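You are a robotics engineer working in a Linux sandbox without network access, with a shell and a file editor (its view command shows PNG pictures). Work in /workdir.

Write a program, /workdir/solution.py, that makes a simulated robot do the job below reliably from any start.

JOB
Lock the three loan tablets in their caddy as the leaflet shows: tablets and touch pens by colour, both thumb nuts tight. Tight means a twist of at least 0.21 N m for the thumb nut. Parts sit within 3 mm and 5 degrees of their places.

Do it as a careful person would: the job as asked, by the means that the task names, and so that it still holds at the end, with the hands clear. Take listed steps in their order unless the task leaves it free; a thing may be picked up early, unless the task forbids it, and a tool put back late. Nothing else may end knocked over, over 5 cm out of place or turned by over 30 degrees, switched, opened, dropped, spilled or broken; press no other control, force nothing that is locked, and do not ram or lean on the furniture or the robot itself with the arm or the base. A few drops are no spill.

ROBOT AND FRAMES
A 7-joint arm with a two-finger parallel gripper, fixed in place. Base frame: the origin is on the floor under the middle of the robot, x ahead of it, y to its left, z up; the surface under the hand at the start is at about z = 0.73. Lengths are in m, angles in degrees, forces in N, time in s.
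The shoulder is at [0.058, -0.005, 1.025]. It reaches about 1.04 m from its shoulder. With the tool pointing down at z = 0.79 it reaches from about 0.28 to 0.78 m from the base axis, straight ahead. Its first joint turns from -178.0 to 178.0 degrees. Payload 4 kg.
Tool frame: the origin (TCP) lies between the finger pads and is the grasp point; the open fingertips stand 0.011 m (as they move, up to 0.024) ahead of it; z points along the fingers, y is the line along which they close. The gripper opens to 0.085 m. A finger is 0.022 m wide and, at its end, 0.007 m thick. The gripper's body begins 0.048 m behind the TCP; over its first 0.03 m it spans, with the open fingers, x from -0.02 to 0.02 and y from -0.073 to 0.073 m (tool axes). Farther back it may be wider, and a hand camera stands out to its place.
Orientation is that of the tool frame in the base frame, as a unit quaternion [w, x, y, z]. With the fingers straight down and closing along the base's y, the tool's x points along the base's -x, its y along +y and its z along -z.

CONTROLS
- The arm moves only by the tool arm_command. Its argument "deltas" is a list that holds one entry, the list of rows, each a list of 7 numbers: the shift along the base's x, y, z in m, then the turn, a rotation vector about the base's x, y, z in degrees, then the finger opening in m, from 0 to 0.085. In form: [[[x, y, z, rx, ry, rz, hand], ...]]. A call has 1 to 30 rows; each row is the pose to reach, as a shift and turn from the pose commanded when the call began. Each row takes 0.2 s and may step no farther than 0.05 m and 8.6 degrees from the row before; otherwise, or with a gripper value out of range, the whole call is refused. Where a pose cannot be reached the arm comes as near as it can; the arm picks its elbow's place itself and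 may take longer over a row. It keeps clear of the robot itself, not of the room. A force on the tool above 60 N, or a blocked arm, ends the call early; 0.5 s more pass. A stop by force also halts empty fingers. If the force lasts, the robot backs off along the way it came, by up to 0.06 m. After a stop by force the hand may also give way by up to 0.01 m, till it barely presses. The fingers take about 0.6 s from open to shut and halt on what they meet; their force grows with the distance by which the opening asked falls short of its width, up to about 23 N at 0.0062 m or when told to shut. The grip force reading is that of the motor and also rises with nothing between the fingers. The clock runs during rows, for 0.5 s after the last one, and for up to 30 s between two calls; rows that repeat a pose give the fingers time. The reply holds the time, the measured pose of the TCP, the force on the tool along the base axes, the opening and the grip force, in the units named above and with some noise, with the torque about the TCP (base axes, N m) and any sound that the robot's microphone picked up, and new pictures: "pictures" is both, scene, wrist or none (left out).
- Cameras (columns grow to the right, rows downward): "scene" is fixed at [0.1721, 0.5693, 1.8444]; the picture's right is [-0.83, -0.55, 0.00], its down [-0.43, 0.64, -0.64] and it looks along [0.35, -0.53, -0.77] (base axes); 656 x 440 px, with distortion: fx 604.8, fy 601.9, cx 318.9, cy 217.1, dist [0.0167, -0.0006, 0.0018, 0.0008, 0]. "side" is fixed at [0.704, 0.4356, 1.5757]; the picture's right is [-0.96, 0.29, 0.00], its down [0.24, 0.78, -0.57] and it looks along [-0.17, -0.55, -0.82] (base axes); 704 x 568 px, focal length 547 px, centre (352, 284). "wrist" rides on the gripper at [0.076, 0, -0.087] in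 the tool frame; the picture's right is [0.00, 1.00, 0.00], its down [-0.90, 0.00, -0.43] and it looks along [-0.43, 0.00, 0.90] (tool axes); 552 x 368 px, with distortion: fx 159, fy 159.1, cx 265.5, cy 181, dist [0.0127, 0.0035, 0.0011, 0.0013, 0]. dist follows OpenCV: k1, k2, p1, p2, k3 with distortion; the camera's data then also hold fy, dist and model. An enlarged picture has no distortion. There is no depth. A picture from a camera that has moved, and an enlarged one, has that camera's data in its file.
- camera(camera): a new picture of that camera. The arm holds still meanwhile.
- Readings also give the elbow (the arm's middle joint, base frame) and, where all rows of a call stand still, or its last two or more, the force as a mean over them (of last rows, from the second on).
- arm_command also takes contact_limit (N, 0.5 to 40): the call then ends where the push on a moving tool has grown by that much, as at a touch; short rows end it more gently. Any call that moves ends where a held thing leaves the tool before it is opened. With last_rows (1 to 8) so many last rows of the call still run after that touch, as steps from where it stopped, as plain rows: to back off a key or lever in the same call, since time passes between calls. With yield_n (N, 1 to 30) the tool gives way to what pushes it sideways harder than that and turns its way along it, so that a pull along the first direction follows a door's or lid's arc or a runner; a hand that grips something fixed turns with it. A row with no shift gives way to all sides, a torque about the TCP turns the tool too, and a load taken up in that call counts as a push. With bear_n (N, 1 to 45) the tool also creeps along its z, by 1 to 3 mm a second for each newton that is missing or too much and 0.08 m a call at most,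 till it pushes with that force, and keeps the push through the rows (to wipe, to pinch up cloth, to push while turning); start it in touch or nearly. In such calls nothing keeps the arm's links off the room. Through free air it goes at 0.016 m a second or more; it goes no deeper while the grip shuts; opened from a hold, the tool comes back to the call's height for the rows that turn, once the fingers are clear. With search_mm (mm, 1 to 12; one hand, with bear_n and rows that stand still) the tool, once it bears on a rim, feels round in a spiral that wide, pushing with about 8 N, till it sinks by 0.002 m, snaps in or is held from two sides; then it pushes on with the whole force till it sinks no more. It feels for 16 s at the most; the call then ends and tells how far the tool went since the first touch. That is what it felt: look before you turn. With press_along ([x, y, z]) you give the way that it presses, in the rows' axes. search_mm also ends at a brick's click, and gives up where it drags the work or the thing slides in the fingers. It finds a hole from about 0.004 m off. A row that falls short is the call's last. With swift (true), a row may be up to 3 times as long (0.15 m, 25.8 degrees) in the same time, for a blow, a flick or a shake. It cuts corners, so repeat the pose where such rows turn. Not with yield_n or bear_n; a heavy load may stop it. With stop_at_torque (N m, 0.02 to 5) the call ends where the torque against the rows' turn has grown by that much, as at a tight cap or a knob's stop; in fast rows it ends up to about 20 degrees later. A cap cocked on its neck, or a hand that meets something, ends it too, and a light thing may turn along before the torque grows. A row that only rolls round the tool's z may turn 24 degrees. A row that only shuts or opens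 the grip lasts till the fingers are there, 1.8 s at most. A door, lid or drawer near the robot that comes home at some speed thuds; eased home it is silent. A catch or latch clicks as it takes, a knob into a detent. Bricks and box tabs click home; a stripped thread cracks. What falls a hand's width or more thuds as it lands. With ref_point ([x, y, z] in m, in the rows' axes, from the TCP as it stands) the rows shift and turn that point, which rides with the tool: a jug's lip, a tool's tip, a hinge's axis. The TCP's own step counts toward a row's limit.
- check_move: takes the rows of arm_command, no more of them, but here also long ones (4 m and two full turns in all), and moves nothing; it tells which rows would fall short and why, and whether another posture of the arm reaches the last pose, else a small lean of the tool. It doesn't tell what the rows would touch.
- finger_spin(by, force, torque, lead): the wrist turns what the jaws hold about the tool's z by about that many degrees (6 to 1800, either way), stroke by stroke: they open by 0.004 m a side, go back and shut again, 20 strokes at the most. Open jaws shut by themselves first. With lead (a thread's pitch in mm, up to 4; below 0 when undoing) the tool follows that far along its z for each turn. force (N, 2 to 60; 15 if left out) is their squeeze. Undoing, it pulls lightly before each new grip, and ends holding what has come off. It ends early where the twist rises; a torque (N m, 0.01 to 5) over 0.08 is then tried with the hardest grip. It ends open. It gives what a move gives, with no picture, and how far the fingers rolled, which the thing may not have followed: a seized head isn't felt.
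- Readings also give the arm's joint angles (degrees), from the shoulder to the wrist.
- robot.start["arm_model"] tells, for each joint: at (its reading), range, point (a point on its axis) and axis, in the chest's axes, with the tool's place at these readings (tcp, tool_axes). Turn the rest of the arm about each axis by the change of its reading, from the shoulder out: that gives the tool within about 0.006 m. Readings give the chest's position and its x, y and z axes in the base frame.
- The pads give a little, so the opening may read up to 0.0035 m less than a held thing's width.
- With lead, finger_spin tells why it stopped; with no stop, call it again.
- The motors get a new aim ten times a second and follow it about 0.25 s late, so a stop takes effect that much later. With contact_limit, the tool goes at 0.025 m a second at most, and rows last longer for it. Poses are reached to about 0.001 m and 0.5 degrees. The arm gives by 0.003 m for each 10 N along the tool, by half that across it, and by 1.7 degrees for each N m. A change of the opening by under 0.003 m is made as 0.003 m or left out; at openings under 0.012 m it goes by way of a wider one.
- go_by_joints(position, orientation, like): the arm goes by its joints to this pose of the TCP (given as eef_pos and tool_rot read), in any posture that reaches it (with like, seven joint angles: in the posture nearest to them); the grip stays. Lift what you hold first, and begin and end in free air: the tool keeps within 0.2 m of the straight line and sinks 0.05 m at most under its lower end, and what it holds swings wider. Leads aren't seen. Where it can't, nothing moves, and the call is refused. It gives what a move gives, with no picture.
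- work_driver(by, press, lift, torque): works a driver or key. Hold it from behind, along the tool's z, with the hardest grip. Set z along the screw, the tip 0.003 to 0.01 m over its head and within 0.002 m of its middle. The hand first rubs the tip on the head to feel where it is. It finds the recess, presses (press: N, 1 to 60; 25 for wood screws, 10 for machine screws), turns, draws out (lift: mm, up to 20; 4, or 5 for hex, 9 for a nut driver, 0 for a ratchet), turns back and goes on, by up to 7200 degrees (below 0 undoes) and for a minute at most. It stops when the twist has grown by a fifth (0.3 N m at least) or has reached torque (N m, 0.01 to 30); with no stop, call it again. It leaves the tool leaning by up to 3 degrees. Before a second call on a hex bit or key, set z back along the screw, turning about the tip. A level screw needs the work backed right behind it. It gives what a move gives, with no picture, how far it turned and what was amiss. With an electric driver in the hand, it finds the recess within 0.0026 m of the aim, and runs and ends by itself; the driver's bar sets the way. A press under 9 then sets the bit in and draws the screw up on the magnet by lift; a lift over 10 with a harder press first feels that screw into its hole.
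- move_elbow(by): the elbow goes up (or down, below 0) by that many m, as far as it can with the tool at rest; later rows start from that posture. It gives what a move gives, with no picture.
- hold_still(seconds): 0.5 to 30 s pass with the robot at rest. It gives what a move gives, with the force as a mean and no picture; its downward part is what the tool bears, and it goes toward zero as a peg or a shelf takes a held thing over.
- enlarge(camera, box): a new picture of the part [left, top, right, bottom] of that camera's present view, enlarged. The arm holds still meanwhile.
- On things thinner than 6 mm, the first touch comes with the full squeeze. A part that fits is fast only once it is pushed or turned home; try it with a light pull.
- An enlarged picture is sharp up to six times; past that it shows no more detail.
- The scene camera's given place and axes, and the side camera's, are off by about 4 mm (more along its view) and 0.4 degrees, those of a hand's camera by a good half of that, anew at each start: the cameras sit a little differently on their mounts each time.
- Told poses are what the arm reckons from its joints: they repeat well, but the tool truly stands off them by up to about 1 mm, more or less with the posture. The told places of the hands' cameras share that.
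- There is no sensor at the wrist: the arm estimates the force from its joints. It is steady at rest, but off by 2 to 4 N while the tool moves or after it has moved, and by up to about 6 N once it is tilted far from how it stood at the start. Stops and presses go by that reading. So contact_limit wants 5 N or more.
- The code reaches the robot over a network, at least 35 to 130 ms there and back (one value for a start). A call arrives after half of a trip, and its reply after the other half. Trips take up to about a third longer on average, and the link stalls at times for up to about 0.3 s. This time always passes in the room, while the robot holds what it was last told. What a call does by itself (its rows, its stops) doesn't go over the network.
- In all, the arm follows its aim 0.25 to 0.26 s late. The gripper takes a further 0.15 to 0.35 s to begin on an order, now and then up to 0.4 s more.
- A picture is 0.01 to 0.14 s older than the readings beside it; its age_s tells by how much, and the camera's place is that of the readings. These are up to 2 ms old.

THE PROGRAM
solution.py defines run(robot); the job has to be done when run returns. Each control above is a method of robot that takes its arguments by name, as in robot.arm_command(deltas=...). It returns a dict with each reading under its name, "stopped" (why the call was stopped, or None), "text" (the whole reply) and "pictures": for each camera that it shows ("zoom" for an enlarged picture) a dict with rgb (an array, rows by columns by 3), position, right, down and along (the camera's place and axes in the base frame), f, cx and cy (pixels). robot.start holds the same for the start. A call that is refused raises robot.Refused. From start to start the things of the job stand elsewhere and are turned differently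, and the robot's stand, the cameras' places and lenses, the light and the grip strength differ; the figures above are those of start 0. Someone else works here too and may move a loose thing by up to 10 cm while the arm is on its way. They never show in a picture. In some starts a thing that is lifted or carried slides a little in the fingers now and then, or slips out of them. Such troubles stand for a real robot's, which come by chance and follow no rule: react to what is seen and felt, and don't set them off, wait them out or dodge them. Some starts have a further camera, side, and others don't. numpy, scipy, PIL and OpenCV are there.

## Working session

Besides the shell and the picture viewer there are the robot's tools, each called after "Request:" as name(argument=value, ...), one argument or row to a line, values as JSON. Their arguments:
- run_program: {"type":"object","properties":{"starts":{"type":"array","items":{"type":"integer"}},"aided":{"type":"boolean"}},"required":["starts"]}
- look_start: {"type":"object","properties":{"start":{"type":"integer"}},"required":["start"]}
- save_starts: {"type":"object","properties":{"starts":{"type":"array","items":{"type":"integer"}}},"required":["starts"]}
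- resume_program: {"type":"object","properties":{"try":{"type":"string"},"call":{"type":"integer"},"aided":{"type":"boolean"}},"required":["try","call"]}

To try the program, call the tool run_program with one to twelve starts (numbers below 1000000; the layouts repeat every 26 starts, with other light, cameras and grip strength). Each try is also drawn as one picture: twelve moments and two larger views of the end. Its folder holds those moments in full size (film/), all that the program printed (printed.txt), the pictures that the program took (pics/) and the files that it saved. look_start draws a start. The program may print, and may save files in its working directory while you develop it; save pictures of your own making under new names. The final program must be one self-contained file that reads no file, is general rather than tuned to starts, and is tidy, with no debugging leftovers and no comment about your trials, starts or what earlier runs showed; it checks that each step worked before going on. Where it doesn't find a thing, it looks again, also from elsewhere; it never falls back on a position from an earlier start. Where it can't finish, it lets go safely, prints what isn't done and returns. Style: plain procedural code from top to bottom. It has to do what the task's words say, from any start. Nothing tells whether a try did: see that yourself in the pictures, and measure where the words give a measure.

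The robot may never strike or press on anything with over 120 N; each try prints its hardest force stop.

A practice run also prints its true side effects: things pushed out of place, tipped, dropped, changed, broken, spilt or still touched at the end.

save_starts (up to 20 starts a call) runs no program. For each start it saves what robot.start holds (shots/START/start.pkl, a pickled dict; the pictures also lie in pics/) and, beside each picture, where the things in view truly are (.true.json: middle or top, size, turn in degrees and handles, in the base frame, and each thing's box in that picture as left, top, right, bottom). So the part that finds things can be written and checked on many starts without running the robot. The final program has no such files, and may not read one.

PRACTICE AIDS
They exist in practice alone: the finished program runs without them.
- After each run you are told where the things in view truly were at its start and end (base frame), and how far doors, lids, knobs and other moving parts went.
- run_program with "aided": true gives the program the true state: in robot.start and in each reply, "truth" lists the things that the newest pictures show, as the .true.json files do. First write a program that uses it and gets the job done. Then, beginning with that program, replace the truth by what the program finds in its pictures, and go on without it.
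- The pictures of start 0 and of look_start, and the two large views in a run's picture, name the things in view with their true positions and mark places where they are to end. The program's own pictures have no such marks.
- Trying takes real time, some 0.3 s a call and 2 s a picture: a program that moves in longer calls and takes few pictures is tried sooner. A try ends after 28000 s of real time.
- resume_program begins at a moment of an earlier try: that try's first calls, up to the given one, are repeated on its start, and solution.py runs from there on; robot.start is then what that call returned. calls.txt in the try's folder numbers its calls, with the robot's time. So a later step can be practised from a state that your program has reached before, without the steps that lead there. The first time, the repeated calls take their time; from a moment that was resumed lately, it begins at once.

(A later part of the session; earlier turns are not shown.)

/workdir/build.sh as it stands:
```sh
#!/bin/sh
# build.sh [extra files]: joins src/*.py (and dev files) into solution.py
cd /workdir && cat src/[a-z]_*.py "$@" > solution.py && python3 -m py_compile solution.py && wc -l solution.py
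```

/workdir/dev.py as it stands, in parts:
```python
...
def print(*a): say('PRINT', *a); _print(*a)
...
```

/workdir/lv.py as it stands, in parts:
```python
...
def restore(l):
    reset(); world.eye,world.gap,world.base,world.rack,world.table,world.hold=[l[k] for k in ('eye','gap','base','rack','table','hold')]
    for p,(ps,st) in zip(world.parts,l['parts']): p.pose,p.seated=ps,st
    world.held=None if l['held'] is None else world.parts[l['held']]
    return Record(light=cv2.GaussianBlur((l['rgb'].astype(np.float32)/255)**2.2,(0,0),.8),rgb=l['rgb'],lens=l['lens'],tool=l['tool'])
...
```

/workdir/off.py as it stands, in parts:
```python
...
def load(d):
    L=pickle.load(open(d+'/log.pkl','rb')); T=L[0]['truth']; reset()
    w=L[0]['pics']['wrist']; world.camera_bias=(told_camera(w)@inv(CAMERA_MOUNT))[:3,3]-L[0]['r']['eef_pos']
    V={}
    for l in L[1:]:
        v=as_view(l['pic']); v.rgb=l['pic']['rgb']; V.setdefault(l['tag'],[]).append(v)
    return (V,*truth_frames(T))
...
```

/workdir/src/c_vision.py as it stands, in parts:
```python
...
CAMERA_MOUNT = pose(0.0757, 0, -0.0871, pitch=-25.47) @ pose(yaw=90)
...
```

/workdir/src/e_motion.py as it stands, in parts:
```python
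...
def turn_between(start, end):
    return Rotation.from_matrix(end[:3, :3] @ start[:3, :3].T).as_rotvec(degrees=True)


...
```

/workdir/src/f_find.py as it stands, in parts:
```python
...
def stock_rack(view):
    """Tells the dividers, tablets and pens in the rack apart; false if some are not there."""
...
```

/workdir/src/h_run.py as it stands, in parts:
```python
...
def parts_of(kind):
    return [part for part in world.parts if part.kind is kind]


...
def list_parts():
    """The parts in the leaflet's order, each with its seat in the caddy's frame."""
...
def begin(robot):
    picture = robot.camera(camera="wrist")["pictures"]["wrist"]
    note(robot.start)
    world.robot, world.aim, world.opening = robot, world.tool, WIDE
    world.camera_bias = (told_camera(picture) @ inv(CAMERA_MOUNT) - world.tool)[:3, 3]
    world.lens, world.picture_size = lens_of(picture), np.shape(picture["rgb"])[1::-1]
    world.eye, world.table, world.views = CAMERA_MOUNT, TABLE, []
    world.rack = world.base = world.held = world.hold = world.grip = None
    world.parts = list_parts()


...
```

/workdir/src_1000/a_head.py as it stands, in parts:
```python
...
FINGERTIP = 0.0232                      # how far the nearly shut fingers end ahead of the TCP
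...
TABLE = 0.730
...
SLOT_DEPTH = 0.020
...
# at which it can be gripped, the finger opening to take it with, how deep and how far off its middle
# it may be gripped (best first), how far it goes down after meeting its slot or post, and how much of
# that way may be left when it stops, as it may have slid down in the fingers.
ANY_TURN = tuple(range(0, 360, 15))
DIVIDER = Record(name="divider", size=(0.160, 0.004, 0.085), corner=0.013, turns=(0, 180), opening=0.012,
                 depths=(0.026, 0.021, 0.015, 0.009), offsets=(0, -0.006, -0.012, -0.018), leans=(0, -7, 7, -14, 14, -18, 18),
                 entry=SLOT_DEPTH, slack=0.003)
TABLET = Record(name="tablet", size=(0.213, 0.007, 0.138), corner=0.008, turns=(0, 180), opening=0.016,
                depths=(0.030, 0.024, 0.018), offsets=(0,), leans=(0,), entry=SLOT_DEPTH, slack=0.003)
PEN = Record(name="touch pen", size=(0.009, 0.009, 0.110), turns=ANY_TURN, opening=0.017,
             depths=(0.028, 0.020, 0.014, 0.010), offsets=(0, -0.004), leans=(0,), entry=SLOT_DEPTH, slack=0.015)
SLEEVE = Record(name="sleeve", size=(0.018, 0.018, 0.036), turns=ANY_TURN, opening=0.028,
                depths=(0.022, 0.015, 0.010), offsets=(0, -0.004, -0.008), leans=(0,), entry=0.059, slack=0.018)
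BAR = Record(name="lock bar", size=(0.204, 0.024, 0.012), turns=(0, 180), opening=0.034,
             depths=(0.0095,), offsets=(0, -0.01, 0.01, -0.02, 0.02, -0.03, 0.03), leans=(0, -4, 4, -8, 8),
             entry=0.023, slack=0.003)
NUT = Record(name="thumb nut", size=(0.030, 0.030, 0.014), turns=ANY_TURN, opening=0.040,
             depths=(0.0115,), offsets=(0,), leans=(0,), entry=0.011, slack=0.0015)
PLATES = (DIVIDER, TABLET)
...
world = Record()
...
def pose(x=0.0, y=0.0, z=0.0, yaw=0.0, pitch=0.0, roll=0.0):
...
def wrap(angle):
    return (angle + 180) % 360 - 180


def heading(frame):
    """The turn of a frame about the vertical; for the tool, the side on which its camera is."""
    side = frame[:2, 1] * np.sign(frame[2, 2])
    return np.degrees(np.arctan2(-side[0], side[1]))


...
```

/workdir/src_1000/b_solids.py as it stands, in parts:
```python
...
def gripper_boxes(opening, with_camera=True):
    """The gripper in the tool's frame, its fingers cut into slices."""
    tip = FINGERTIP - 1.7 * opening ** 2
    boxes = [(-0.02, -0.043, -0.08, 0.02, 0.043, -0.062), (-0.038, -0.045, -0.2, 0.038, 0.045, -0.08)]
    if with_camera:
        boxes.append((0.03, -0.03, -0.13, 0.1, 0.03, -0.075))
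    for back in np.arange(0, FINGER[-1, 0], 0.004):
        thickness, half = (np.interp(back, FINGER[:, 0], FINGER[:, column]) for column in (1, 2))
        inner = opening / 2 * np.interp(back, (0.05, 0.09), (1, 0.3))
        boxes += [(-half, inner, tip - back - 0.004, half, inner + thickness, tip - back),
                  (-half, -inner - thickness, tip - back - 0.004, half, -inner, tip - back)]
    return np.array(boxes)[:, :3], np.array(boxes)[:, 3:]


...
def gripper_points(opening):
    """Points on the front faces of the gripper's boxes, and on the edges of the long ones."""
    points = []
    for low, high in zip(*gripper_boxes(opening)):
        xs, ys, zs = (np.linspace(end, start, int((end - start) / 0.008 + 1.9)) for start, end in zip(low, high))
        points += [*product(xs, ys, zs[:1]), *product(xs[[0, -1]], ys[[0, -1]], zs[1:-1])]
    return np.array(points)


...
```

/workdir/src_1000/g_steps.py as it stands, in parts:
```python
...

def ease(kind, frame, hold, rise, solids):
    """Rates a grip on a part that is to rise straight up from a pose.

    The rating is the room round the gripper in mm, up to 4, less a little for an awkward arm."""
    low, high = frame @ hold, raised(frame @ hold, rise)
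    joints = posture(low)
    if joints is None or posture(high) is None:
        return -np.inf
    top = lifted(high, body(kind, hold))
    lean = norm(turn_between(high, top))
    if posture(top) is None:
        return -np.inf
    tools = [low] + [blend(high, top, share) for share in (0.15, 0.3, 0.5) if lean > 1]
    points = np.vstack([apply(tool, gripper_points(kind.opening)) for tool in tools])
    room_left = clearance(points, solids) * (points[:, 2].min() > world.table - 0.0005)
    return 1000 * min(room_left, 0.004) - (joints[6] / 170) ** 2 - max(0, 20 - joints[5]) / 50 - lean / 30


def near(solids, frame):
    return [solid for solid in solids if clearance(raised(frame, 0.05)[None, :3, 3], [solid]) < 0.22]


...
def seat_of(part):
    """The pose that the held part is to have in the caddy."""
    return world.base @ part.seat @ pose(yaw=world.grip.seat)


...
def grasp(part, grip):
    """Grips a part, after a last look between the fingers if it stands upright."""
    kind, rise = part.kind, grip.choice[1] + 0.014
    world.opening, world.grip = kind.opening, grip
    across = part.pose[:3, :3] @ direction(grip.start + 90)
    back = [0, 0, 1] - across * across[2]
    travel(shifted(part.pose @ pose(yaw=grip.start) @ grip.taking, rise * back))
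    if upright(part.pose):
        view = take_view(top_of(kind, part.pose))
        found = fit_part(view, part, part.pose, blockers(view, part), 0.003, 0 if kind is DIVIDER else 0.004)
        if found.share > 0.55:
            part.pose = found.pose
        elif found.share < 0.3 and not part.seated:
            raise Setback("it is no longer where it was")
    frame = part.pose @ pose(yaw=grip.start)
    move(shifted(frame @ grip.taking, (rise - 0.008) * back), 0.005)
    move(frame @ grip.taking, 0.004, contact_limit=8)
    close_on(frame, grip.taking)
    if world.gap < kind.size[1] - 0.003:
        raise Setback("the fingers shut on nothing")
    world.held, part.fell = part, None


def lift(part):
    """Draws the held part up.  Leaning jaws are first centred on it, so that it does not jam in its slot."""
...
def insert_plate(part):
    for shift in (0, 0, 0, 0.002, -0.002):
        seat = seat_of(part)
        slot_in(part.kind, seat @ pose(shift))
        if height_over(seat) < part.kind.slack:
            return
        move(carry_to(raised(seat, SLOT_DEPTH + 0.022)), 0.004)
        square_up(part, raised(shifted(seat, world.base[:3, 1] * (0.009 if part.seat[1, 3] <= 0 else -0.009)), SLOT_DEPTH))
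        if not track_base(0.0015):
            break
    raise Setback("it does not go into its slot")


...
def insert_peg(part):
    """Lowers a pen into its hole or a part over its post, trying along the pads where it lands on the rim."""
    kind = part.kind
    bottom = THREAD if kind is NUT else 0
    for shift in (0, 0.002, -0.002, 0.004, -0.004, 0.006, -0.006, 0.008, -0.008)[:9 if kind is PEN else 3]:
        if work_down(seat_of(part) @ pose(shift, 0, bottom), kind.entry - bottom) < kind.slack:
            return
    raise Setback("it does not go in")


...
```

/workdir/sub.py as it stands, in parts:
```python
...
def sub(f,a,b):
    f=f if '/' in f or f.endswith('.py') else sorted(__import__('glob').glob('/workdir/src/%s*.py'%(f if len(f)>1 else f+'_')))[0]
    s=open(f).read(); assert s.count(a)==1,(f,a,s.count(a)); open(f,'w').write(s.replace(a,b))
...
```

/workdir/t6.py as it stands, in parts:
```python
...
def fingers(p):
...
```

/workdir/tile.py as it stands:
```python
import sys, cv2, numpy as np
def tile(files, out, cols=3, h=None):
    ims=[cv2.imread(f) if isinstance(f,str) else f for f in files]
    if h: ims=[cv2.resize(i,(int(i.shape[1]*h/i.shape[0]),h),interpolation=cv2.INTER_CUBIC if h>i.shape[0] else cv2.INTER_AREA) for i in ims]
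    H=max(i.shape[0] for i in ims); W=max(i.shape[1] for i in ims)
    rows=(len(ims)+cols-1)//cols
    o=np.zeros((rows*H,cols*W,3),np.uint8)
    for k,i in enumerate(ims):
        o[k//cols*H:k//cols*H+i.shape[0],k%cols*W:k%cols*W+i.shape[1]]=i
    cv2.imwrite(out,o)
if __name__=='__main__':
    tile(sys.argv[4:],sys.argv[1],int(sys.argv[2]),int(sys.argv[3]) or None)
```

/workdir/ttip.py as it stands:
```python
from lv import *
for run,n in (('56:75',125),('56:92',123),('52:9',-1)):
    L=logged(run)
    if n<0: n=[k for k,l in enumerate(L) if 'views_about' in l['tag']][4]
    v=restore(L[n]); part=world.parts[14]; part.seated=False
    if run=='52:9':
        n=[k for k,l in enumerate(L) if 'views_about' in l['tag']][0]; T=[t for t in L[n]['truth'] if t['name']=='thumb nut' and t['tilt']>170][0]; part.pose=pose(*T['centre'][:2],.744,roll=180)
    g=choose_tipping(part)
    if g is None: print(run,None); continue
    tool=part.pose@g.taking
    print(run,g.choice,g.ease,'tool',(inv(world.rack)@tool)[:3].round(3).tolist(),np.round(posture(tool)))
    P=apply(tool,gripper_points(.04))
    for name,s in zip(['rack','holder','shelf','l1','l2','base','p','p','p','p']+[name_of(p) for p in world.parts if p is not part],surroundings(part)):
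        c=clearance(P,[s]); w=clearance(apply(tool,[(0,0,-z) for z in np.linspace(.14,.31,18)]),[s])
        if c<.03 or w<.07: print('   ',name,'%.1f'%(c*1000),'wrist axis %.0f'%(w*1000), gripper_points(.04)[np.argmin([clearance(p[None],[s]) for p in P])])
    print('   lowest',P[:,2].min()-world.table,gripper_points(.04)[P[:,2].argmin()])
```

```bash
cd /workdir && export OMP_NUM_THREADS=1 OPENBLAS_NUM_THREADS=1 && cat lv.py | head -60; cat rs.py; cat x.py; sh build.sh dev.py; python3 ttip.py; grep -n "" runs/056_start75/dev.txt | tail -75 | cut -c1-260 | head -40
```

```text
"""lv.py RUN view[,view..] [cols] [height] [nofit]: shows logged views with their best fit"""
from off import *
def logged(d):
    if not d.startswith('runs'): d=glob.glob('runs/%03d_start%s'%(int(d.split(':')[0]),d.split(':')[1] if ':' in d else '*'))[0]
    return pickle.load(open(d+'/log.pkl','rb'))
def restore(l):
    reset(); world.eye,world.gap,world.base,world.rack,world.table,world.hold=[l[k] for k in ('eye','gap','base','rack','table','hold')]
    for p,(ps,st) in zip(world.parts,l['parts']): p.pose,p.seated=ps,st
    world.held=None if l['held'] is None else world.parts[l['held']]
    return Record(light=cv2.GaussianBlur((l['rgb'].astype(np.float32)/255)**2.2,(0,0),.8),rgb=l['rgb'],lens=l['lens'],tool=l['tool'])
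def show(l,n,fits=True):
    v=restore(l); im=cv2.resize(v.rgb[:,:,::-1],None,fx=2,fy=2,interpolation=cv2.INTER_CUBIC)
    if fits and l['fits']:
        s,o,f,e=l['fits'][0]; draw(v,o,f,col=(255,128,0),im=im)
        if e is not None:
            for q,m in zip(*e): cv2.circle(im,(int((2*q[0]+.5)*8),int((2*q[1]+.5)*8)),8,(0,255,0) if abs(m)<.0005 else (0,0,255),-1,cv2.LINE_AA,3)
    cv2.putText(im,'%s %s %s'%(n,l['tag'],'%.2f'%l['fits'][0][0] if l['fits'] else ''),(5,30),0,1,(0,255,255),2)
    return im
if __name__=='__main__':
    ims=[]
    for spec in sys.argv[1].split('+'):
        r,ns=spec.split('/'); L=logged(r)
        for n in ns.split(','):
            for k in (range(int(n.split('-')[0]),int(n.split('-')[1])+1) if '-' in n else [int(n)]): ims.append(show(L[k],k,len(sys.argv)<5))
    tile(ims,'pics/t.png',int(sys.argv[2]) if len(sys.argv)>2 else 3,int(sys.argv[3]) if len(sys.argv)>3 else 400)

# ---- resuming from a logged state (development only)
def resume_state(robot, folder, call):
    begin(robot)
    entry = [l for l in pickle.load(open('/workdir/runs/%s/log.pkl' % folder, 'rb')) if l['call'] <= call][-1]
    world.eye, world.base, world.rack, world.table = [entry[k] for k in ('eye', 'base', 'rack', 'table')]
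    for p, (ps, st) in zip(world.parts, entry['parts']): p.pose, p.seated = ps, st
    world.truth = entry['truth']
def _run(robot):
    folder, call, index = RESUME
    resume_state(robot, folder, call)
    part = world.parts[index]
    if part.pose is None:
        part.pose = [l['parts'][index][0] for l in pickle.load(open('/workdir/runs/%s/log.pkl' % folder, 'rb')) if l['parts'][index][0] is not None and l['call'] <= call][-1]
    part.fell = world.tool[:3, 3]
    install(part)
    print('installed', robot.n)
1958 solution.py
56:75 (58, 0.02, 0, 0) 3.127425494138408 tool [[-0.264, -0.867, -0.423, -0.134], [-0.459, 0.498, -0.735, -0.126], [0.848, 0.0, -0.53, 0.022]] [  26.   72.    0.   68.   28.   93. -159.]
    rack 5.3 wrist axis 69 [-0.04  0.03 -0.08]
   lowest 0.002201583101390514 [-0.01  0.03  0.02]
56:92 (65, 0.02, 0, 0) 3.1921573234343996 tool [[-0.109, 0.966, -0.234, -0.081], [0.408, 0.258, 0.876, -0.104], [0.906, 0.0, -0.423, 0.021]] [-26.  75.   0.  68. -43.  91. 153.]
    rack 24.5 wrist axis 184 [0.01 0.03 0.02]
    base 15.9 wrist axis 57 [-0.04 -0.04 -0.13]
    p 152.2 wrist axis 66 [-0.04  0.04 -0.19]
    p 5.9 wrist axis 51 [-0.04  0.04 -0.18]
    p 9.5 wrist axis 55 [-0.04  0.04 -0.18]
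    divider 113.1 wrist axis 67 [-0.04 -0.04 -0.19]
    divider 6.1 wrist axis 16 [-0.04  0.04 -0.19]
    divider 74.1 wrist axis 50 [-0.04 -0.04 -0.19]
    divider 37.1 wrist axis 33 [-0.04 -0.04 -0.19]
    pink tablet 9.9 wrist axis 0 [-0.04 -0.04 -0.19]
    teal tablet 49.9 wrist axis 0 [-0.04 -0.04 -0.19]
    yellow tablet 89.9 wrist axis 11 [-0.04 -0.04 -0.19]
    pink touch pen 25.3 wrist axis 70 [-0.04 -0.04 -0.19]
    sleeve 153.1 wrist axis 59 [-0.04  0.04 -0.19]
    sleeve 7.8 wrist axis 49 [ 0.04  0.04 -0.19]
    lock bar 10.5 wrist axis 29 [ 0.04  0.04 -0.19]
    thumb nut 167.6 wrist axis 51 [-0.04  0.04 -0.19]
   lowest 0.0021932791573803234 [-0.01  0.03  0.02]
52:9 None
356:1547.7    v106 thumb nut [-1.4  1.7  0.   0. ] 0.01 TRUE [182.3 -77.5  -0.2] tilt 0
357:1547.7    v106 thumb nut [0. 0. 0. 0.] 0.00 TRUE [178.9 -70.9  -0.2] tilt 0
358:1547.7    v106 thumb nut [0. 0. 0. 0.] 0.00 TRUE [173.9 -68.8  -0.2] tilt 0
359:1547.7    v106 thumb nut [0. 0. 0. 0.] 0.00 TRUE [169.  -70.9  -0.2] tilt 0
360:1547.7    v106 spot thumb nut []
361:1552.7    v107 base [-0.  -0.2 -0.1  0. ] 0.91
362:1552.7    v108 thumb nut [ 3.6 -3.2  0.   0. ] 0.14 TRUE [  -3.5 -172.5   -7.2] tilt 0
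363:1552.7    v108 thumb nut [-3.4 -3.3  0.   0. ] 0.14 TRUE [  -3.6 -172.5   -7.2] tilt 0
364:1552.7    v108 thumb nut [-0.7 -5.   0.   0. ] 0.14 TRUE [  -4.2 -175.7   -7.2] tilt 0
365:1552.7    v108 thumb nut [-3.6  5.2  0.   0. ] 0.11 TRUE [ -67.9   52.7 -165.2] tilt 0
366:1552.7    v108 thumb nut [1.2 1.5 0.  0. ] 0.11 TRUE [   3.8 -182.2   -7.2] tilt 0
367:1552.7    v108 thumb nut [ 3.9 -3.3  0.   0. ] 0.22 TRUE [   3.1 -172.4   -7.2] tilt 0
368:1552.7    v108 thumb nut [1.8 1.7 0.  0. ] 0.17 TRUE [   3.2 -172.5   -7.2] tilt 0
369:1552.7    v108 thumb nut [-0.4  3.6  0.   0. ] 0.19 TRUE [   0.4 -172.3   -7.2] tilt 0
370:1552.7    v108 thumb nut [-1.4  1.7  0.   0. ] 0.19 TRUE [  -3.5 -172.5   -7.2] tilt 0
371:1558.3    v109 spot thumb nut [(0.98, [479, -14])]
372:1561.8    v110 thumb nut [-0.  -0.1  0.   0. ] 1.00 TRUE [ 1.1  0.5 -0.2] tilt 0
373:1572.4    v111 stray thumb nut [-124.6 -180.2    6.8] axis [ 0.1 -1.5 57.3] 0.81 0.81 TRUE [ 0.7  0.4 -0. ] tilt 0
374:1572.4   grip (0, 0.0115, 0, 0) 0 15 ease 4.0
375:1580.1    v115 thumb nut [-0.3  0.3  0.   0. ] 1.00 TRUE [ 1.   0.2 -0.2] tilt 0
376:1586.2   taken gap 0.0296 hold [ 0.1  0.  -0.4] F 24.7 call 594
377:1591.5       SLID #596 thumb nut ['lift', 'move', 'move'] z 869 TRUE [ -27.    73.7 -103.4] tilt 77 [0.4, 0.5, -0.6] 0.0
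378:1591.5    #596 arm_command ['stopped in row 8: the held thing left the tool; the commanded pose is now the measured one']
379:1591.5    MOVE FAILED the arm was stopped on its way (stopped in row 8: the held thing left the tool; the commanded pose is now the measured one) off [  0.3  -0.5 -77.5] [ 0.  -0.3  0.2] q [-3.3, 27.5, -1.6, 106.8, 1.0, 45.4, 1.6] wanted [np.float64(-1.912
380:1591.5 PRINT thumb nut: the arm was stopped on its way (stopped in row 8: the held thing left the tool; the commanded pose is now the measured one)
381:1592.7       SLID #597 thumb nut ['run', 'install', 'recover'] z 869 TRUE [ -14.9   43.6 -113.3] tilt 180 [1.1, 0.2, -1.5] 0.0
382:1607.1    v116 thumb nut [1.2 0.5 0.  0. ] 0.03 TRUE [-16.2  42.7  -0.2] tilt 180
383:1607.1    v116 thumb nut [-1.1 -0.2  0.   0. ] 0.00 TRUE [-20.9  43.3  -0.2] tilt 180
384:1607.1    v116 thumb nut [ 1.9 -1.4  0.   0. ] 0.01 TRUE [-21.9  39.6  -0.2] tilt 180
385:1607.1    v116 thumb nut [0. 0. 0. 0.] 0.00 TRUE [-15.   36.2  -0.2] tilt 180
386:1607.1    v116 thumb nut [-1.1  1.5  0.   0. ] 0.04 TRUE [-8.9 36.7 -0.2] tilt 180
387:1607.1    v116 thumb nut [ 1.7 -1.7  0.   0. ] 0.01 TRUE [-9.7 44.9 -0.2] tilt 180
388:1607.1    v116 thumb nut [-2.5 -1.   0.   0. ] 0.00 TRUE [-7.5 49.1 -0.2] tilt 180
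389:1607.1    v116 thumb nut [2.2 6.  0.  0. ] 0.01 TRUE [-17.1  44.2  -0.2] tilt 180
390:1607.1    v116 thumb nut [-1.5  0.4  0.   0. ] 0.00 TRUE [-18.4  47.7  -0.2] tilt 180
391:1607.1    v116 spot thumb nut [(0.7, [465, 28])]
392:1618.9    v117 stray thumb nut [-139.8 -136.6    3.2] axis [ 0.7 -0.7 57.3] 0.83 0.83 TRUE [-0.1 -0.1  3.6] tilt 180
393:1618.9   grip (58, 0.02, 0, 0) 0 None ease 3.1
394:1637.0    #617 arm_command ["stopped in row 12: the force on the tool changed by as much as was asked; the commanded pose now lies on the row's line, as far along as the tool got"]
395:1637.0    MOVE FAILED the arm was stopped on its way (stopped in row 12: the force on the tool changed by as much as was asked; the commanded pose now lies on the row's line, as far along as the tool got) off [0.9 0.  4.7] [ 0.6 -0.4  0.3] q [28.3, 70.8, 4
```

```bash
cd /workdir && grep "MOVE FAILED" runs/056_start75/dev.txt | sed 's/.*) off/off/; s/wanted.*F /F /' | cut -c1-220; python3 - <<'E'
import pickle
L=pickle.load(open('/workdir/runs/056_start75/log.pkl','rb'))
import numpy as np
l=L[125]; R=np.linalg.inv(l['rack'])
for t in l['truth']:
    print(t['name'], np.round((R@np.r_[t['centre'],1])[:3]*1000), t['size'], t['yaw'], t['tilt'])
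E
ls runs/056_start75 runs/056_start75/film
```

```text
off [  0.3   0.  -77.4] [-0.  -0.1 -0.1] q [25.2, 26.2, 21.0, 110.9, -12.8, 45.0, 17.7] F [0.5, 0.5, -0.8] at [455.   69.5 946.8]
off [-47.3  46.7   0.4] [ 0.1 -0.   0.3] q [-9.8, 29.8, -10.9, 86.4, 7.6, 72.2, 11.2] F [-0.8, 0.9, -0.3] at [552.9 -79.7 947.8]
off [  0.3  -0.5 -77.5] [ 0.  -0.3  0.2] q [-3.3, 27.5, -1.6, 106.8, 1.0, 45.4, 1.6] F [0.4, 0.5, -0.6] at [479.8 -14.  946.3]
off [0.9 0.  4.7] [ 0.6 -0.4  0.3] q [28.3, 70.8, 4.7, 68.4, 25.0, 91.4, -155.8] F [2.8, 1.6, 0.9] at [470.9  39.4 752.6]
off [0.2 0.8 5. ] [ 0.4 -0.3  0.1] q [28.8, 70.9, 5.7, 68.4, 24.1, 91.2, -155.4] F [2.0, 2.0, 0.9] at [470.7  39.3 752.6]
off [0.  0.  5.8] [0.1 0.  0.2] q [28.0, 71.0, 3.9, 68.3, 25.5, 92.1, -156.3] F [1.2, 2.4, 1.9] at [470.3  39.4 752.6]
off [ 0.6 -0.6  4.5] [ 0.7 -0.5 -0.1] q [28.4, 70.7, 5.2, 68.7, 24.4, 91.0, -155.7] F [2.5, 1.3, 2.7] at [470.7  39.2 752.6]
off [0.3 0.1 5.2] [ 0.4 -0.3  0.2] q [28.2, 70.9, 4.3, 68.4, 25.2, 91.7, -156.3] F [2.3, 1.5, -0.6] at [470.7  39.4 752.6]
off [0.2 0.6 5.4] [ 0.2 -0.4  0.3] q [28.1, 70.8, 3.9, 68.6, 25.6, 91.6, -156.6] F [3.2, 2.3, 1.5] at [470.6  39.3 752.6]
off [-0.   0.3  5.1] [ 0.3 -0.2 -0. ] q [27.9, 70.9, 3.9, 68.3, 25.4, 91.8, -156.5] F [2.6, 2.0, 0.4] at [470.9  39.4 752.6]
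caddy base [ -69. -334.   85.] [0.208, 0.264, 0.169] -91.0 0
loan tablet [ -55. -335.   75.] [0.007, 0.213, 0.138] -91.0 0
loan tablet [ -55. -374.   75.] [0.007, 0.213, 0.138] -91.0 0
loan tablet [ -53. -294.   75.] [0.007, 0.213, 0.138] -91.0 0
divider [ -54. -314.   48.] [0.004, 0.16, 0.085] -91.0 0
divider [ -55. -354.   48.] [0.004, 0.16, 0.085] -91.0 0
divider [ -54. -274.   48.] [0.004, 0.16, 0.085] -91.0 0
divider [ -55. -394.   48.] [0.004, 0.16, 0.085] -91.0 0
touch pen [-183. -372.   61.] [0.009, 0.009, 0.11] -123.0 0
touch pen [-182. -291.   61.] [0.009, 0.009, 0.11] -136.0 0
touch pen [-183. -332.   61.] [0.009, 0.009, 0.11] -121.0 0
lock bar [ -55. -335.  152.] [0.204, 0.024, 0.012] -91.0 0
spacer sleeve [ -56. -422.  128.] [0.018, 0.018, 0.036] -133.0 0
spacer sleeve [ -53. -246.  128.] [0.018, 0.018, 0.036] -111.0 0
thumb nut [-140. -137.    7.] [0.03, 0.03, 0.014] 39.0 180
thumb nut [ -56. -422.  165.] [0.03, 0.03, 0.014] 51.0 0
runs/056_start75:
calls.txt
dev.txt
film
film.png
log.pkl
pics
printed.txt
solution.py

runs/056_start75/film:
00_0s.png
01_77s.png
02_124s.png
03_201s.png
04_317s.png
05_444s.png
06_685s.png
07_905s.png
08_1117s.png
09_1382s.png
10_1616s.png
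11_1969s.png
```

```bash
cd /workdir && export OMP_NUM_THREADS=1 OPENBLAS_NUM_THREADS=1 && cat tplan.py; cat off.py; cat sub.py; cat track3.py | head -30
```

```text
from off import *
import json
from multiprocessing import Pool
def layout(i):
    T={}
    for f in glob.glob(f'shots/{i}/pics/*.true.json'):
        for t in json.load(open(f))['things']: T[(t['name'],tuple(t['centre']))]=t
    T=list(T.values()); reset(); g,tb,tr=truth_frames(T)
    if len(g('loan tablet'))!=3: print(i,'tablets',len(g('loan tablet')))
    world.base,world.rack=tb,tr
    for p,r in zip(parts_of(DIVIDER),RACK_DIVIDERS): p.pose=tr@pose(0,r,RACK_FLOOR)
    for p in parts_of(TABLET): p.pose=tr@pose(0,dict(pink=.0325,yellow=0,teal=-.0325)[p.colour],RACK_FLOOR)
    for p in parts_of(PEN): p.pose=tr@pose(*RACK_PENS[dict(yellow=0,pink=1,teal=2)[p.colour]],RACK_FLOOR)
    for k,n in ((SLEEVE,'spacer sleeve'),(BAR,'lock bar'),(NUT,'thumb nut')):
        for p,t in zip(parts_of(k),g(n)): p.pose=pose(*t['centre'][:2],.73,t['yaw'])
def one(i):
    layout(i); out='%2d '%i; t=time.time()
    for p in world.parts:
        if p.pose is None: out+=' ??'; continue
        try:
            gr=choose_grip(p,p.pose); c=gr.choice
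            out+=' %s%d,%d,%d%s:%.1f'%(p.kind.name[0] if p.kind not in (PEN,NUT) else p.kind.name[6].upper(),c[0],c[1]*1000,c[2]*1000,',L%d'%c[3] if c[3] else '',gr.ease)
        except AttributeError as e: out+=' FAIL('+p.kind.name+')'
        p.seated=True
    return out+' %.0fs'%(time.time()-t)
if __name__=='__main__':
    with Pool(4) as P:
        for o in P.map(one,[int(a) for a in sys.argv[1:]] or range(26)): print(o)
import pickle,glob,sys,time
exec(''.join(open(f).read() for f in sorted(glob.glob('/workdir/src/[a-z]_*.py'))))
from tile import tile
np.set_printoptions(precision=2,suppress=True,linewidth=200)
def dif(a,b):
    d=inv(b)@a; return np.r_[d[:3,3]*1000,np.degrees(np.arctan2(d[1,0],d[0,0]))]
def truth_frames(T):
    g=lambda n:[t for t in T if t['name']==n]
    b=g('caddy base')[0]; tb=pose(*b['centre'][:2],.756,b['yaw']+90)@pose(.014)
    tabs=g('loan tablet'); tr=pose(*np.mean([t['centre'] for t in tabs],0)[:2],.73,(tabs[0]['yaw']+180)%180-90)
    return g,tb,tr
def reset():
    world.eye=CAMERA_MOUNT.copy(); world.table=TABLE; world.rack=world.base=world.held=world.hold=None; world.parts=list_parts(); world.gap=world.opening=WIDE
def load(d):
    L=pickle.load(open(d+'/log.pkl','rb')); T=L[0]['truth']; reset()
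    w=L[0]['pics']['wrist']; world.camera_bias=(told_camera(w)@inv(CAMERA_MOUNT))[:3,3]-L[0]['r']['eef_pos']
    V={}
    for l in L[1:]:
        v=as_view(l['pic']); v.rgb=l['pic']['rgb']; V.setdefault(l['tag'],[]).append(v)
    return (V,*truth_frames(T))
def draw(v,outline,frame,solids=(),k=2,col=(0,255,0),im=None):
    if im is None: im=cv2.resize(v.rgb[:,:,::-1],None,fx=k,fy=k,interpolation=cv2.INTER_CUBIC)
    P=apply(frame,outline[:,:3]); s=in_sight(v,P,solids)
    for q,o in zip(project(v,P),s):
        if abs(q).max()<3000: cv2.circle(im,(int((k*q[0]+(k-1)/2)*8),int((k*q[1]+(k-1)/2)*8)),7,col if o else (0,0,255),-1,cv2.LINE_AA,3)
    return im
import re
def sub(f,a,b):
    f=f if '/' in f or f.endswith('.py') else sorted(__import__('glob').glob('/workdir/src/%s*.py'%(f if len(f)>1 else f+'_')))[0]
    s=open(f).read(); assert s.count(a)==1,(f,a,s.count(a)); open(f,'w').write(s.replace(a,b))
def func(f,name,new):
    """replaces a top-level function"""
    f=f if '/' in f or f.endswith('.py') else sorted(__import__('glob').glob('/workdir/src/%s*.py'%(f if len(f)>1 else f+'_')))[0]
    s=open(f).read(); m=re.search(r'^def %s\(.*?(?=^(?:def |# ---|@|[A-Z_]+ = )|\Z)'%name,s,re.S|re.M); assert m,name
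    open(f,'w').write(s[:m.start()]+(new.strip('\n')+'\n\n\n' if new.strip() else '')+s[m.end():])
from lv import *
RV=pickle.load(open('/tmp/rv.pkl','rb')); R={}
for d,l,rack in RV:
    v=restore(l); world.rack=rack
    for kind,place in [(TABLET, (0, row)) for row in RACK_TABLETS] + [(PEN, place) for place in RACK_PENS]:
        frame=rack@pose(*place,RACK_FLOOR); length,width,height=kind.size
        top=apply(frame,[(x*length,0,height-.002) for x in (-.2,0,.2)])
        c=colour_at(v,top)
        tone=lambda P,c: np.log(sample(v,v.light,P)+.002).mean(0)@TONES[c]
        tones={k:tone(top,k) for k in COLOUR_ROWS}
        c2=max(tones,key=tones.get)
        if c!=c2: print(d,kind.name,c,tones)
        R.setdefault((kind.name,c2,'top'),[]).append((tones[c2],sorted(tones.values())[1],colour_share(v,c2,top)))
        if kind is TABLET:
            face=apply(frame,[(x,width/2,height-.02) for x in (-.04,0,.04)])
            R.setdefault((kind.name,c2,'face'),[]).append((tone(face,c2)/tones[c2],colour_share(v,c2,face)))
for k,a in R.items(): print(k,len(a),np.percentile(a,[0,5,50,100],axis=0).T.tolist().__repr__()[:0],*np.percentile(a,[0,5,50,100],axis=0).T)
```

```bash
cd /workdir && export OMP_NUM_THREADS=1 OPENBLAS_NUM_THREADS=1 && cp -r src src_1030 && time python3 tplan.py > /tmp/plan_a.txt; cat /tmp/plan_a.txt | cut -c1-330
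cat > track4.py <<'E'
from lv import *
RV=pickle.load(open('/tmp/rv.pkl','rb')); bad=0
for d,l,rack in RV:
    v=restore(l); world.rack=rack
    for p in world.parts: p.pose=None
    ok=stock_rack(v)
    s=[(p.colour,round(float((inv(rack)@p.pose)[1,3]),3),round(wrap(heading(p.pose)-heading(rack)))) for p in parts_of(TABLET)] if ok else None
    pens=[round(float((inv(rack)@p.pose)[0,3]),3) for p in parts_of(PEN)] if ok else None
    print(d,s,pens)
E
python3 track4.py | cut -d' ' -f2- | sort | uniq -c
```

```text
 0  d32,26,-18,L-7:3.3 d32,21,-18:3.3 d24,26,0,L-7:3.9 d8,21,-18,L-18:3.7 t16,30,0:4.0 t8,30,0:4.0 t16,30,0:3.9 P8,28,0:4.0 P8,28,0:3.9 P0,28,-4:3.9 s16,15,0:3.5 s8,22,-8:4.0 l0,9,0,L-4:3.9 N8,11,0:3.9 N0,11,0:4.0 25s
 1  d32,21,-18:3.4 d32,26,-18,L-7:3.4 d24,26,0,L-7:3.8 d8,21,-18,L-18:3.7 t16,30,0:3.7 t16,30,0:3.6 t24,30,0:3.7 P8,28,0:4.0 P8,28,0:3.9 P8,28,0:3.8 s24,22,0:4.0 s8,22,0:3.7 l32,9,0:3.6 N32,11,0:3.3 N8,11,0:4.0 21s
 2  d32,26,-18,L-7:3.0 d40,26,-18,L-7:3.1 d24,26,0,L-7:3.9 d8,21,-18,L-18:3.6 t16,30,0:4.0 t0,30,0:4.0 t16,30,0:4.0 P16,28,0:3.9 P16,28,0:3.8 P8,28,0:3.9 s0,22,0:4.0 s0,22,0:4.0 l0,9,0:3.8 N-8,11,0:4.0 N0,11,0:4.0 21s
 3  d32,26,-18,L-7:3.0 d40,26,-18,L-7:3.1 d16,26,-6,L-7:3.9 d8,21,-18,L-18:3.6 t-16,30,0:3.3 t0,30,0:3.1 t-8,30,0:3.2 P8,10,0:3.7 P16,10,0:2.8 P0,28,-4:3.0 s0,22,0:4.0 s16,22,0:4.0 l0,9,0:3.7 N-8,11,0:4.0 N0,11,0:3.9 33s
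 4  d32,26,-18,L-7:3.1 d40,26,-18,L-7:3.1 d24,26,0,L-7:3.9 d8,21,-18,L-18:3.6 t16,30,0:4.0 t0,30,0:4.0 t16,30,0:4.0 P16,28,0:4.0 P16,28,0:3.8 P8,28,0:3.9 s0,22,0:4.0 s0,22,0:4.0 l16,9,0:3.7 N0,11,0:4.0 N0,11,0:4.0 21s
 5  d32,26,-18,L-7:3.3 d32,26,-18,L-7:3.1 d24,26,0,L-7:3.9 d8,21,-18,L-18:3.6 t16,30,0:4.0 t0,30,0:3.9 t16,30,0:4.0 P16,28,0:3.9 P16,28,0:3.8 P8,28,0:3.9 s0,22,0:4.0 s0,22,0:4.0 l0,9,0:3.8 N0,11,0:4.0 N0,11,0:3.8 17s
 6  d32,21,-18:3.0 d40,26,-18,L-7:3.0 d16,26,-6,L-7:3.9 d8,21,-18,L-18:3.6 t16,30,0:4.0 t0,30,0:4.0 t16,30,0:4.0 P8,28,0:3.9 P16,28,0:3.9 P8,28,0:4.0 s24,22,0:3.9 s0,22,0:4.0 l0,9,0:3.8 N0,11,0:4.0 N0,11,0:4.0 23s
 7  d32,26,-18,L-7:3.4 d32,26,-18,L-7:3.4 d24,26,0,L-7:3.9 d8,21,-18,L-18:3.7 t16,30,0:4.0 t16,30,0:3.9 t16,30,0:3.8 P16,28,0:3.8 P24,28,0:3.9 P8,28,0:3.8 s16,22,-4:3.9 s0,22,0:4.0 l8,9,0:3.8 N16,11,0:3.8 N0,11,0:4.0 16s
 8  d32,26,-18,L-7:3.3 d32,26,-18,L-7:3.1 d24,26,0,L-7:3.9 d8,21,-18,L-18:3.7 t16,30,0:4.0 t0,30,0:4.0 t16,30,0:4.0 P16,28,0:4.0 P16,28,0:3.9 P8,28,0:3.9 s0,22,0:4.0 s0,22,0:4.0 l0,9,0:3.8 N0,11,0:3.9 N0,11,0:3.9 19s
 9  d32,26,-18,L-7:3.2 d40,26,-18,L-7:3.1 d24,26,0,L-7:3.9 d8,21,-18,L-18:3.6 t16,30,0:4.0 t0,30,0:4.0 t16,30,0:4.0 P16,28,0:3.9 P16,28,0:3.8 P8,28,0:3.9 s0,22,-4:3.5 s0,22,0:4.0 l0,9,0:3.8 N0,11,0:4.0 N0,11,0:4.0 19s
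10  d32,26,-18,L-7:3.3 d32,26,-18,L-7:3.3 d24,26,0,L-7:4.0 d8,21,-18,L-18:3.7 t16,30,0:4.0 t8,30,0:4.0 t16,30,0:4.0 P16,28,0:3.8 P24,28,0:3.9 P16,28,0:4.0 s8,22,0:4.0 s0,22,0:3.9 l0,9,0:3.7 N8,11,0:3.8 N0,11,0:3.8 16s
11  d40,26,-18,L-7:3.0 d32,26,-18,L-7:2.9 d16,26,-6,L-7:3.9 d8,21,-18,L-18:3.6 t16,30,0:4.0 t0,30,0:4.0 t16,30,0:4.0 P8,28,0:3.8 P16,28,0:3.8 P8,28,0:3.9 s0,22,0:3.9 s0,22,0:4.0 l0,9,0:3.8 N-8,11,0:4.0 N0,11,0:4.0 19s
12  d40,26,-18,L-7:3.0 d32,26,-18,L-7:2.8 d16,26,-6,L-7:3.9 d8,21,-18,L-18:3.6 t16,30,0:4.0 t0,30,0:4.0 t16,30,0:4.0 P8,28,0:3.9 P16,28,0:3.8 P8,28,0:4.0 s0,22,0:4.0 s16,22,0:4.0 l0,9,-10:3.8 N-8,11,0:4.0 N0,11,0:4.0 24s
13  d32,26,-18,L-7:3.1 d40,21,-18:3.3 d24,26,0,L-7:3.9 d8,21,-18,L-18:3.6 t16,30,0:4.0 t0,30,0:4.0 t16,30,0:4.0 P16,28,0:3.8 P24,28,0:3.8 P16,28,0:3.9 s0,22,0:3.9 s0,22,0:4.0 l0,9,0,L-4:3.8 N0,11,0:4.0 N0,11,0:4.0 18s
14  d32,26,-18,L-7:3.3 d32,26,-18,L-7:3.1 d24,26,0,L-7:3.9 d8,21,-18,L-18:3.6 t16,30,0:4.0 t0,30,0:4.0 t16,30,0:3.9 P8,28,0:4.0 P8,28,0:3.8 P0,28,-4:4.0 s0,22,0:4.0 s16,22,0:4.0 l-8,9,0:3.9 N0,11,0:4.0 N0,11,0:4.0 21s
15  d32,26,-18,L-7:3.3 d32,26,-18,L-7:3.3 d16,26,-6,L-7:3.9 d8,21,-18,L-18:3.7 t16,30,0:3.9 t8,30,0:3.8 t16,30,0:3.8 P8,28,0:4.0 P0,28,-4:3.9 P0,28,-4:3.9 s24,22,0:4.0 s0,22,0:4.0 l0,9,0:3.8 N16,11,0:3.6 N0,11,0:4.0 20s
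16  d40,26,-18,L-7:3.1 d32,26,-18,L-7:2.9 d16,26,-6,L-7:3.9 d8,21,-18,L-18:3.6 t16,30,0:3.9 t0,30,0:4.0 t16,30,0:3.9 P16,28,0:3.9 P24,28,0:3.6 P8,28,0:3.8 s0,22,0:4.0 s8,15,0:4.0 l0,9,0:3.8 N0,11,0:4.0 N0,11,0:4.0 20s
17  d32,26,-18,L-7:3.3 d32,26,-18,L-7:3.1 d24,26,0,L-7:3.9 d8,21,-18,L-18:3.6 t16,30,0:4.0 t0,30,0:3.9 t16,30,0:4.0 P16,28,0:3.9 P16,28,0:3.8 P8,28,0:3.9 s0,22,0:4.0 s0,22,0:4.0 l0,9,0:3.7 N0,11,0:3.9 N0,11,0:3.9 17s
18  d32,26,-18,L-7:3.4 d32,26,-18,L-7:3.3 d24,26,0,L-7:3.9 d8,21,-18,L-18:3.7 t16,30,0:3.9 t8,30,0:3.9 t16,30,0:3.8 P8,28,0:3.9 P16,28,0:3.9 P8,28,0:3.9 s24,22,-4:4.0 s32,22,-4:3.7 l8,9,0:3.9 N16,11,0:3.4 N0,11,0:4.0 18s
19  d32,26,-18,L-7:3.2 d40,26,-18,L-7:3.1 d24,26,0,L-7:3.9 d8,21,-18,L-18:3.6 t16,30,0:4.0 t0,30,0:4.0 t16,30,0:4.0 P16,28,0:3.9 P16,28,0:3.8 P8,28,0:3.9 s0,22,0:4.0 s0,22,0:4.0 l0,9,0:3.8 N0,11,0:4.0 N0,11,0:4.0 19s
20  d32,26,-18,L-7:3.2 d40,26,-18,L-7:3.1 d24,26,0,L-7:3.9 d8,21,-18,L-18:3.6 t16,30,0:4.0 t0,30,0:4.0 t16,30,0:3.9 P16,28,0:3.9 P16,28,0:3.8 P8,28,0:3.9 s0,22,0:4.0 s24,22,-4:4.0 l0,9,0:3.8 N0,11,0:3.9 N0,11,0:4.0 21s
21  d32,26,-18,L-7:3.1 d40,26,-18,L-7:3.1 d24,26,0,L-7:3.8 d8,21,-18,L-18:3.6 t16,30,0:4.0 t0,30,0:4.0 t16,30,0:4.0 P8,28,0:3.9 P16,28,0:3.9 P8,28,0:4.0 s0,22,0:4.0 s0,22,0:4.0 l0,9,0:3.8 N0,11,0:4.0 N0,11,0:4.0 18s
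22  d32,26,-18,L-7:3.3 d32,26,-18,L-7:3.3 d24,26,0,L-7:3.8 d8,21,-18,L-18:3.7 t16,30,0:3.9 t16,30,0:3.8 t24,30,0:3.8 P8,28,0:4.0 P0,28,-4:3.9 P8,28,0:3.9 s24,22,0:4.0 s0,22,0:3.9 l40,9,-30,L-8:3.1 N24,11,0:3.6 N0,11,0:4.0 21s
23  d40,26,-18,L-7:3.0 d32,26,-18,L-7:2.8 d16,26,-6,L-7:3.9 d8,21,-18,L-18:3.6 t16,30,0:4.0 t0,30,0:4.0 t16,30,0:4.0 P8,28,0:3.9 P16,28,0:3.9 P8,28,0:3.9 s0,22,0:4.0 s24,22,0:3.9 l0,9,0:3.8 N-8,11,0:4.0 N0,11,0:4.0 12s
24  d32,26,-18,L-7:3.0 d40,26,-18,L-7:3.1 d16,26,-6,L-7:3.9 d8,21,-18,L-18:3.6 t16,30,0:4.0 t0,30,0:4.0 t16,30,0:4.0 P16,28,0:3.9 P16,28,0:3.8 P8,28,0:3.9 s0,22,0:4.0 s0,22,0:3.9 FAIL(lock bar) N0,11,0:4.0 N0,11,0:4.0 15s
25  d32,26,-18,L-7:3.3 d32,26,-18,L-7:3.0 d24,26,0,L-7:3.9 d8,21,-18,L-18:3.7 t16,30,0:4.0 t0,30,0:4.0 t16,30,0:4.0 P16,28,0:4.0 P16,28,0:3.9 P8,28,0:4.0 s0,22,0:4.0 s24,22,-8:4.0 l-8,9,0:3.8 N0,11,0:4.0 N0,11,0:3.9 7s
      2 [('pink', 0.032, 0), ('teal', -0.032, 0), ('yellow', 0.0, 0)] [0.065, 0.105, 0.025]
      7 [('pink', 0.032, 0), ('teal', -0.033, 0), ('yellow', -0.0, 0)] [0.065, 0.105, 0.025]
      3 [('pink', 0.032, 0), ('teal', -0.033, 0), ('yellow', 0.0, 0)] [0.065, 0.105, 0.025]
      2 [('pink', 0.033, 0), ('teal', -0.032, 0), ('yellow', -0.0, 0)] [0.065, 0.105, 0.025]
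     12 [('pink', 0.033, 0), ('teal', -0.032, 0), ('yellow', 0.0, 0)] [0.065, 0.105, 0.025]
      4 [('pink', 0.033, 0), ('teal', -0.033, 0), ('yellow', -0.0, 0)] [0.065, 0.105, 0.025]
     35 [('pink', 0.033, 0), ('teal', -0.033, 0), ('yellow', 0.0, 0)] [0.065, 0.105, 0.025]
real	2m15.071s
user	4m18.432s
sys	0m0.304s
```

```bash
cd /workdir && export OMP_NUM_THREADS=1 OPENBLAS_NUM_THREADS=1 && python3 - <<'E'
from sub import *
sub('b_','''    """The gripper in the tool's frame, its fingers cut into slices."""
    tip = FINGERTIP - 1.7 * opening ** 2
    boxes = [(-0.02, -0.043, -0.08, 0.02, 0.043, -0.062), (-0.038, -0.045, -0.2, 0.038, 0.045, -0.08)]
''','''    """The gripper and the wrist in the tool's frame, the fingers cut into slices."""
    tip = FINGERTIP - 1.7 * opening ** 2
    boxes = [(-0.02, -0.043, -0.08, 0.02, 0.043, -0.062), (-0.038, -0.045, -0.2, 0.038, 0.045, -0.08),
             (-0.052, -0.02, -0.2, -0.038, 0.02, -0.08), (-0.046, -0.046, -0.35, 0.046, 0.046, -0.2)]
''')
sub('b_','''    """Points on the front faces of the gripper's boxes, and on the edges of the long ones."""
    points = []
    for low, high in zip(*gripper_boxes(opening)):
        xs, ys, zs = (np.linspace(end, start, int((end - start) / 0.008 + 1.9)) for start, end in zip(low, high))
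        points += [*product(xs, ys, zs[:1]), *product(xs[[0, -1]], ys[[0, -1]], zs[1:-1])]
''','''    """Points on the front faces of the gripper's boxes, and in lines along the long ones."""
    points = []
    for low, high in zip(*gripper_boxes(opening)):
        xs, ys, zs = (np.linspace(end, start, int((end - start) / 0.008 + 1.9)) for start, end in zip(low, high))
        points += [*product(xs, ys, zs[:1]), *product(xs[[0, -1]], ys[[0, len(ys) // 2, -1]], zs[1:-1])]
''')
sub('g_steps','[solid]) < 0.22]','[solid]) < 0.32]')
sub('g_steps','''def ease(kind, frame, hold, rise, solids):''','''def promise(tool):
    """How much is still to be hoped for from a pose of the tool, given how often the like of it has just failed."""
    return 0.4 ** sum(norm((tool - other)[:3, 3]) < 0.012 and norm(turn_between(tool, other)) < 20 for other in world.tried)


def ease(kind, frame, hold, rise, solids):''')
sub('g_steps','''    return 1000 * min(room_left, 0.004) - (joints[6]''','''    return 1000 * min(room_left, 0.004) * promise(low) - (joints[6]''')
sub('g_steps','''    world.opening, world.grip = kind.opening, grip
    across =''','''    world.opening, world.grip = kind.opening, grip
    world.tried.append(part.pose @ pose(yaw=grip.start) @ grip.taking)
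    across =''')
sub('g_steps','''    world.held, part.fell = part, None


def lift''','''    world.held, world.tried, part.fell = part, [], None


def lift''')
sub('g_steps','''    for shift in (0, 0.002, -0.002, 0.004, -0.004, 0.006, -0.006, 0.008, -0.008)[:9 if kind is PEN else 3]:''','''    for shift in kind.shifts:''')
sub('a_','''# it may be gripped (best first), how far it goes down after meeting its slot or post, and how much of
# that way may be left when it stops, as it may have slid down in the fingers.''','''# it may be gripped (best first) and how far it goes down after meeting its slot or post.  As it may have
# slid in the fingers, some slack may be left of that way, and it is tried with some shifts along the pads.''')
sub('a_','''entry=SLOT_DEPTH, slack=0.003)
TABLET''','''entry=SLOT_DEPTH, slack=0.003, shifts=(0, 0, 0, 0.002, -0.002))
TABLET''')
sub('a_','''leans=(0,), entry=SLOT_DEPTH, slack=0.003)
PEN''','''leans=(0,), entry=SLOT_DEPTH, slack=0.003, shifts=DIVIDER.shifts)
PEN''')
sub('a_','''entry=SLOT_DEPTH, slack=0.015)''','''entry=SLOT_DEPTH, slack=0.015,
             shifts=(0, 0.002, -0.002, 0.004, -0.004, 0.006, -0.006, 0.008, -0.008))''')
sub('a_','''entry=0.059, slack=0.018)''','''entry=0.059, slack=0.018,
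                shifts=(0, 0.002, -0.002))''')
sub('a_','''entry=0.023, slack=0.003)''','''entry=0.023, slack=0.003, shifts=(0,))''')
sub('a_','''entry=0.011, slack=0.0015)''','''entry=0.011, slack=0.0015, shifts=(0,))''')
sub('g_steps','''    for shift in (0, 0, 0, 0.002, -0.002):
        seat = seat_of(part)''','''    for shift in part.kind.shifts:
        seat = seat_of(part)''')
sub('h_','''world.eye, world.table, world.views = CAMERA_MOUNT, TABLE, []''','''world.eye, world.table, world.views, world.tried = CAMERA_MOUNT, TABLE, [], []''')
sub('off.py','world.parts=list_parts();','world.parts=list_parts(); world.tried=[];')
E
time python3 tplan.py > /tmp/plan_b.txt; python3 - <<'E'
for a,b in zip(open('/tmp/plan_a.txt'),open('/tmp/plan_b.txt')):
    a,b=a.split(),b.split()
    print(a[0],b[-1],[(x,y) for x,y in zip(a[:-1],b[:-1]) if x!=y])
E
```

```text
0 29s []
1 24s []
2 25s []
3 33s []
4 28s []
5 20s []
6 28s []
7 19s []
8 22s []
9 24s []
10 14s []
11 25s []
12 30s []
13 22s []
14 26s []
15 24s []
16 27s []
17 20s []
18 21s []
19 21s []
20 23s []
21 19s []
22 26s []
23 17s []
24 17s []
25 11s []
real	2m42.392s
user	5m8.893s
sys	0m0.264s
```

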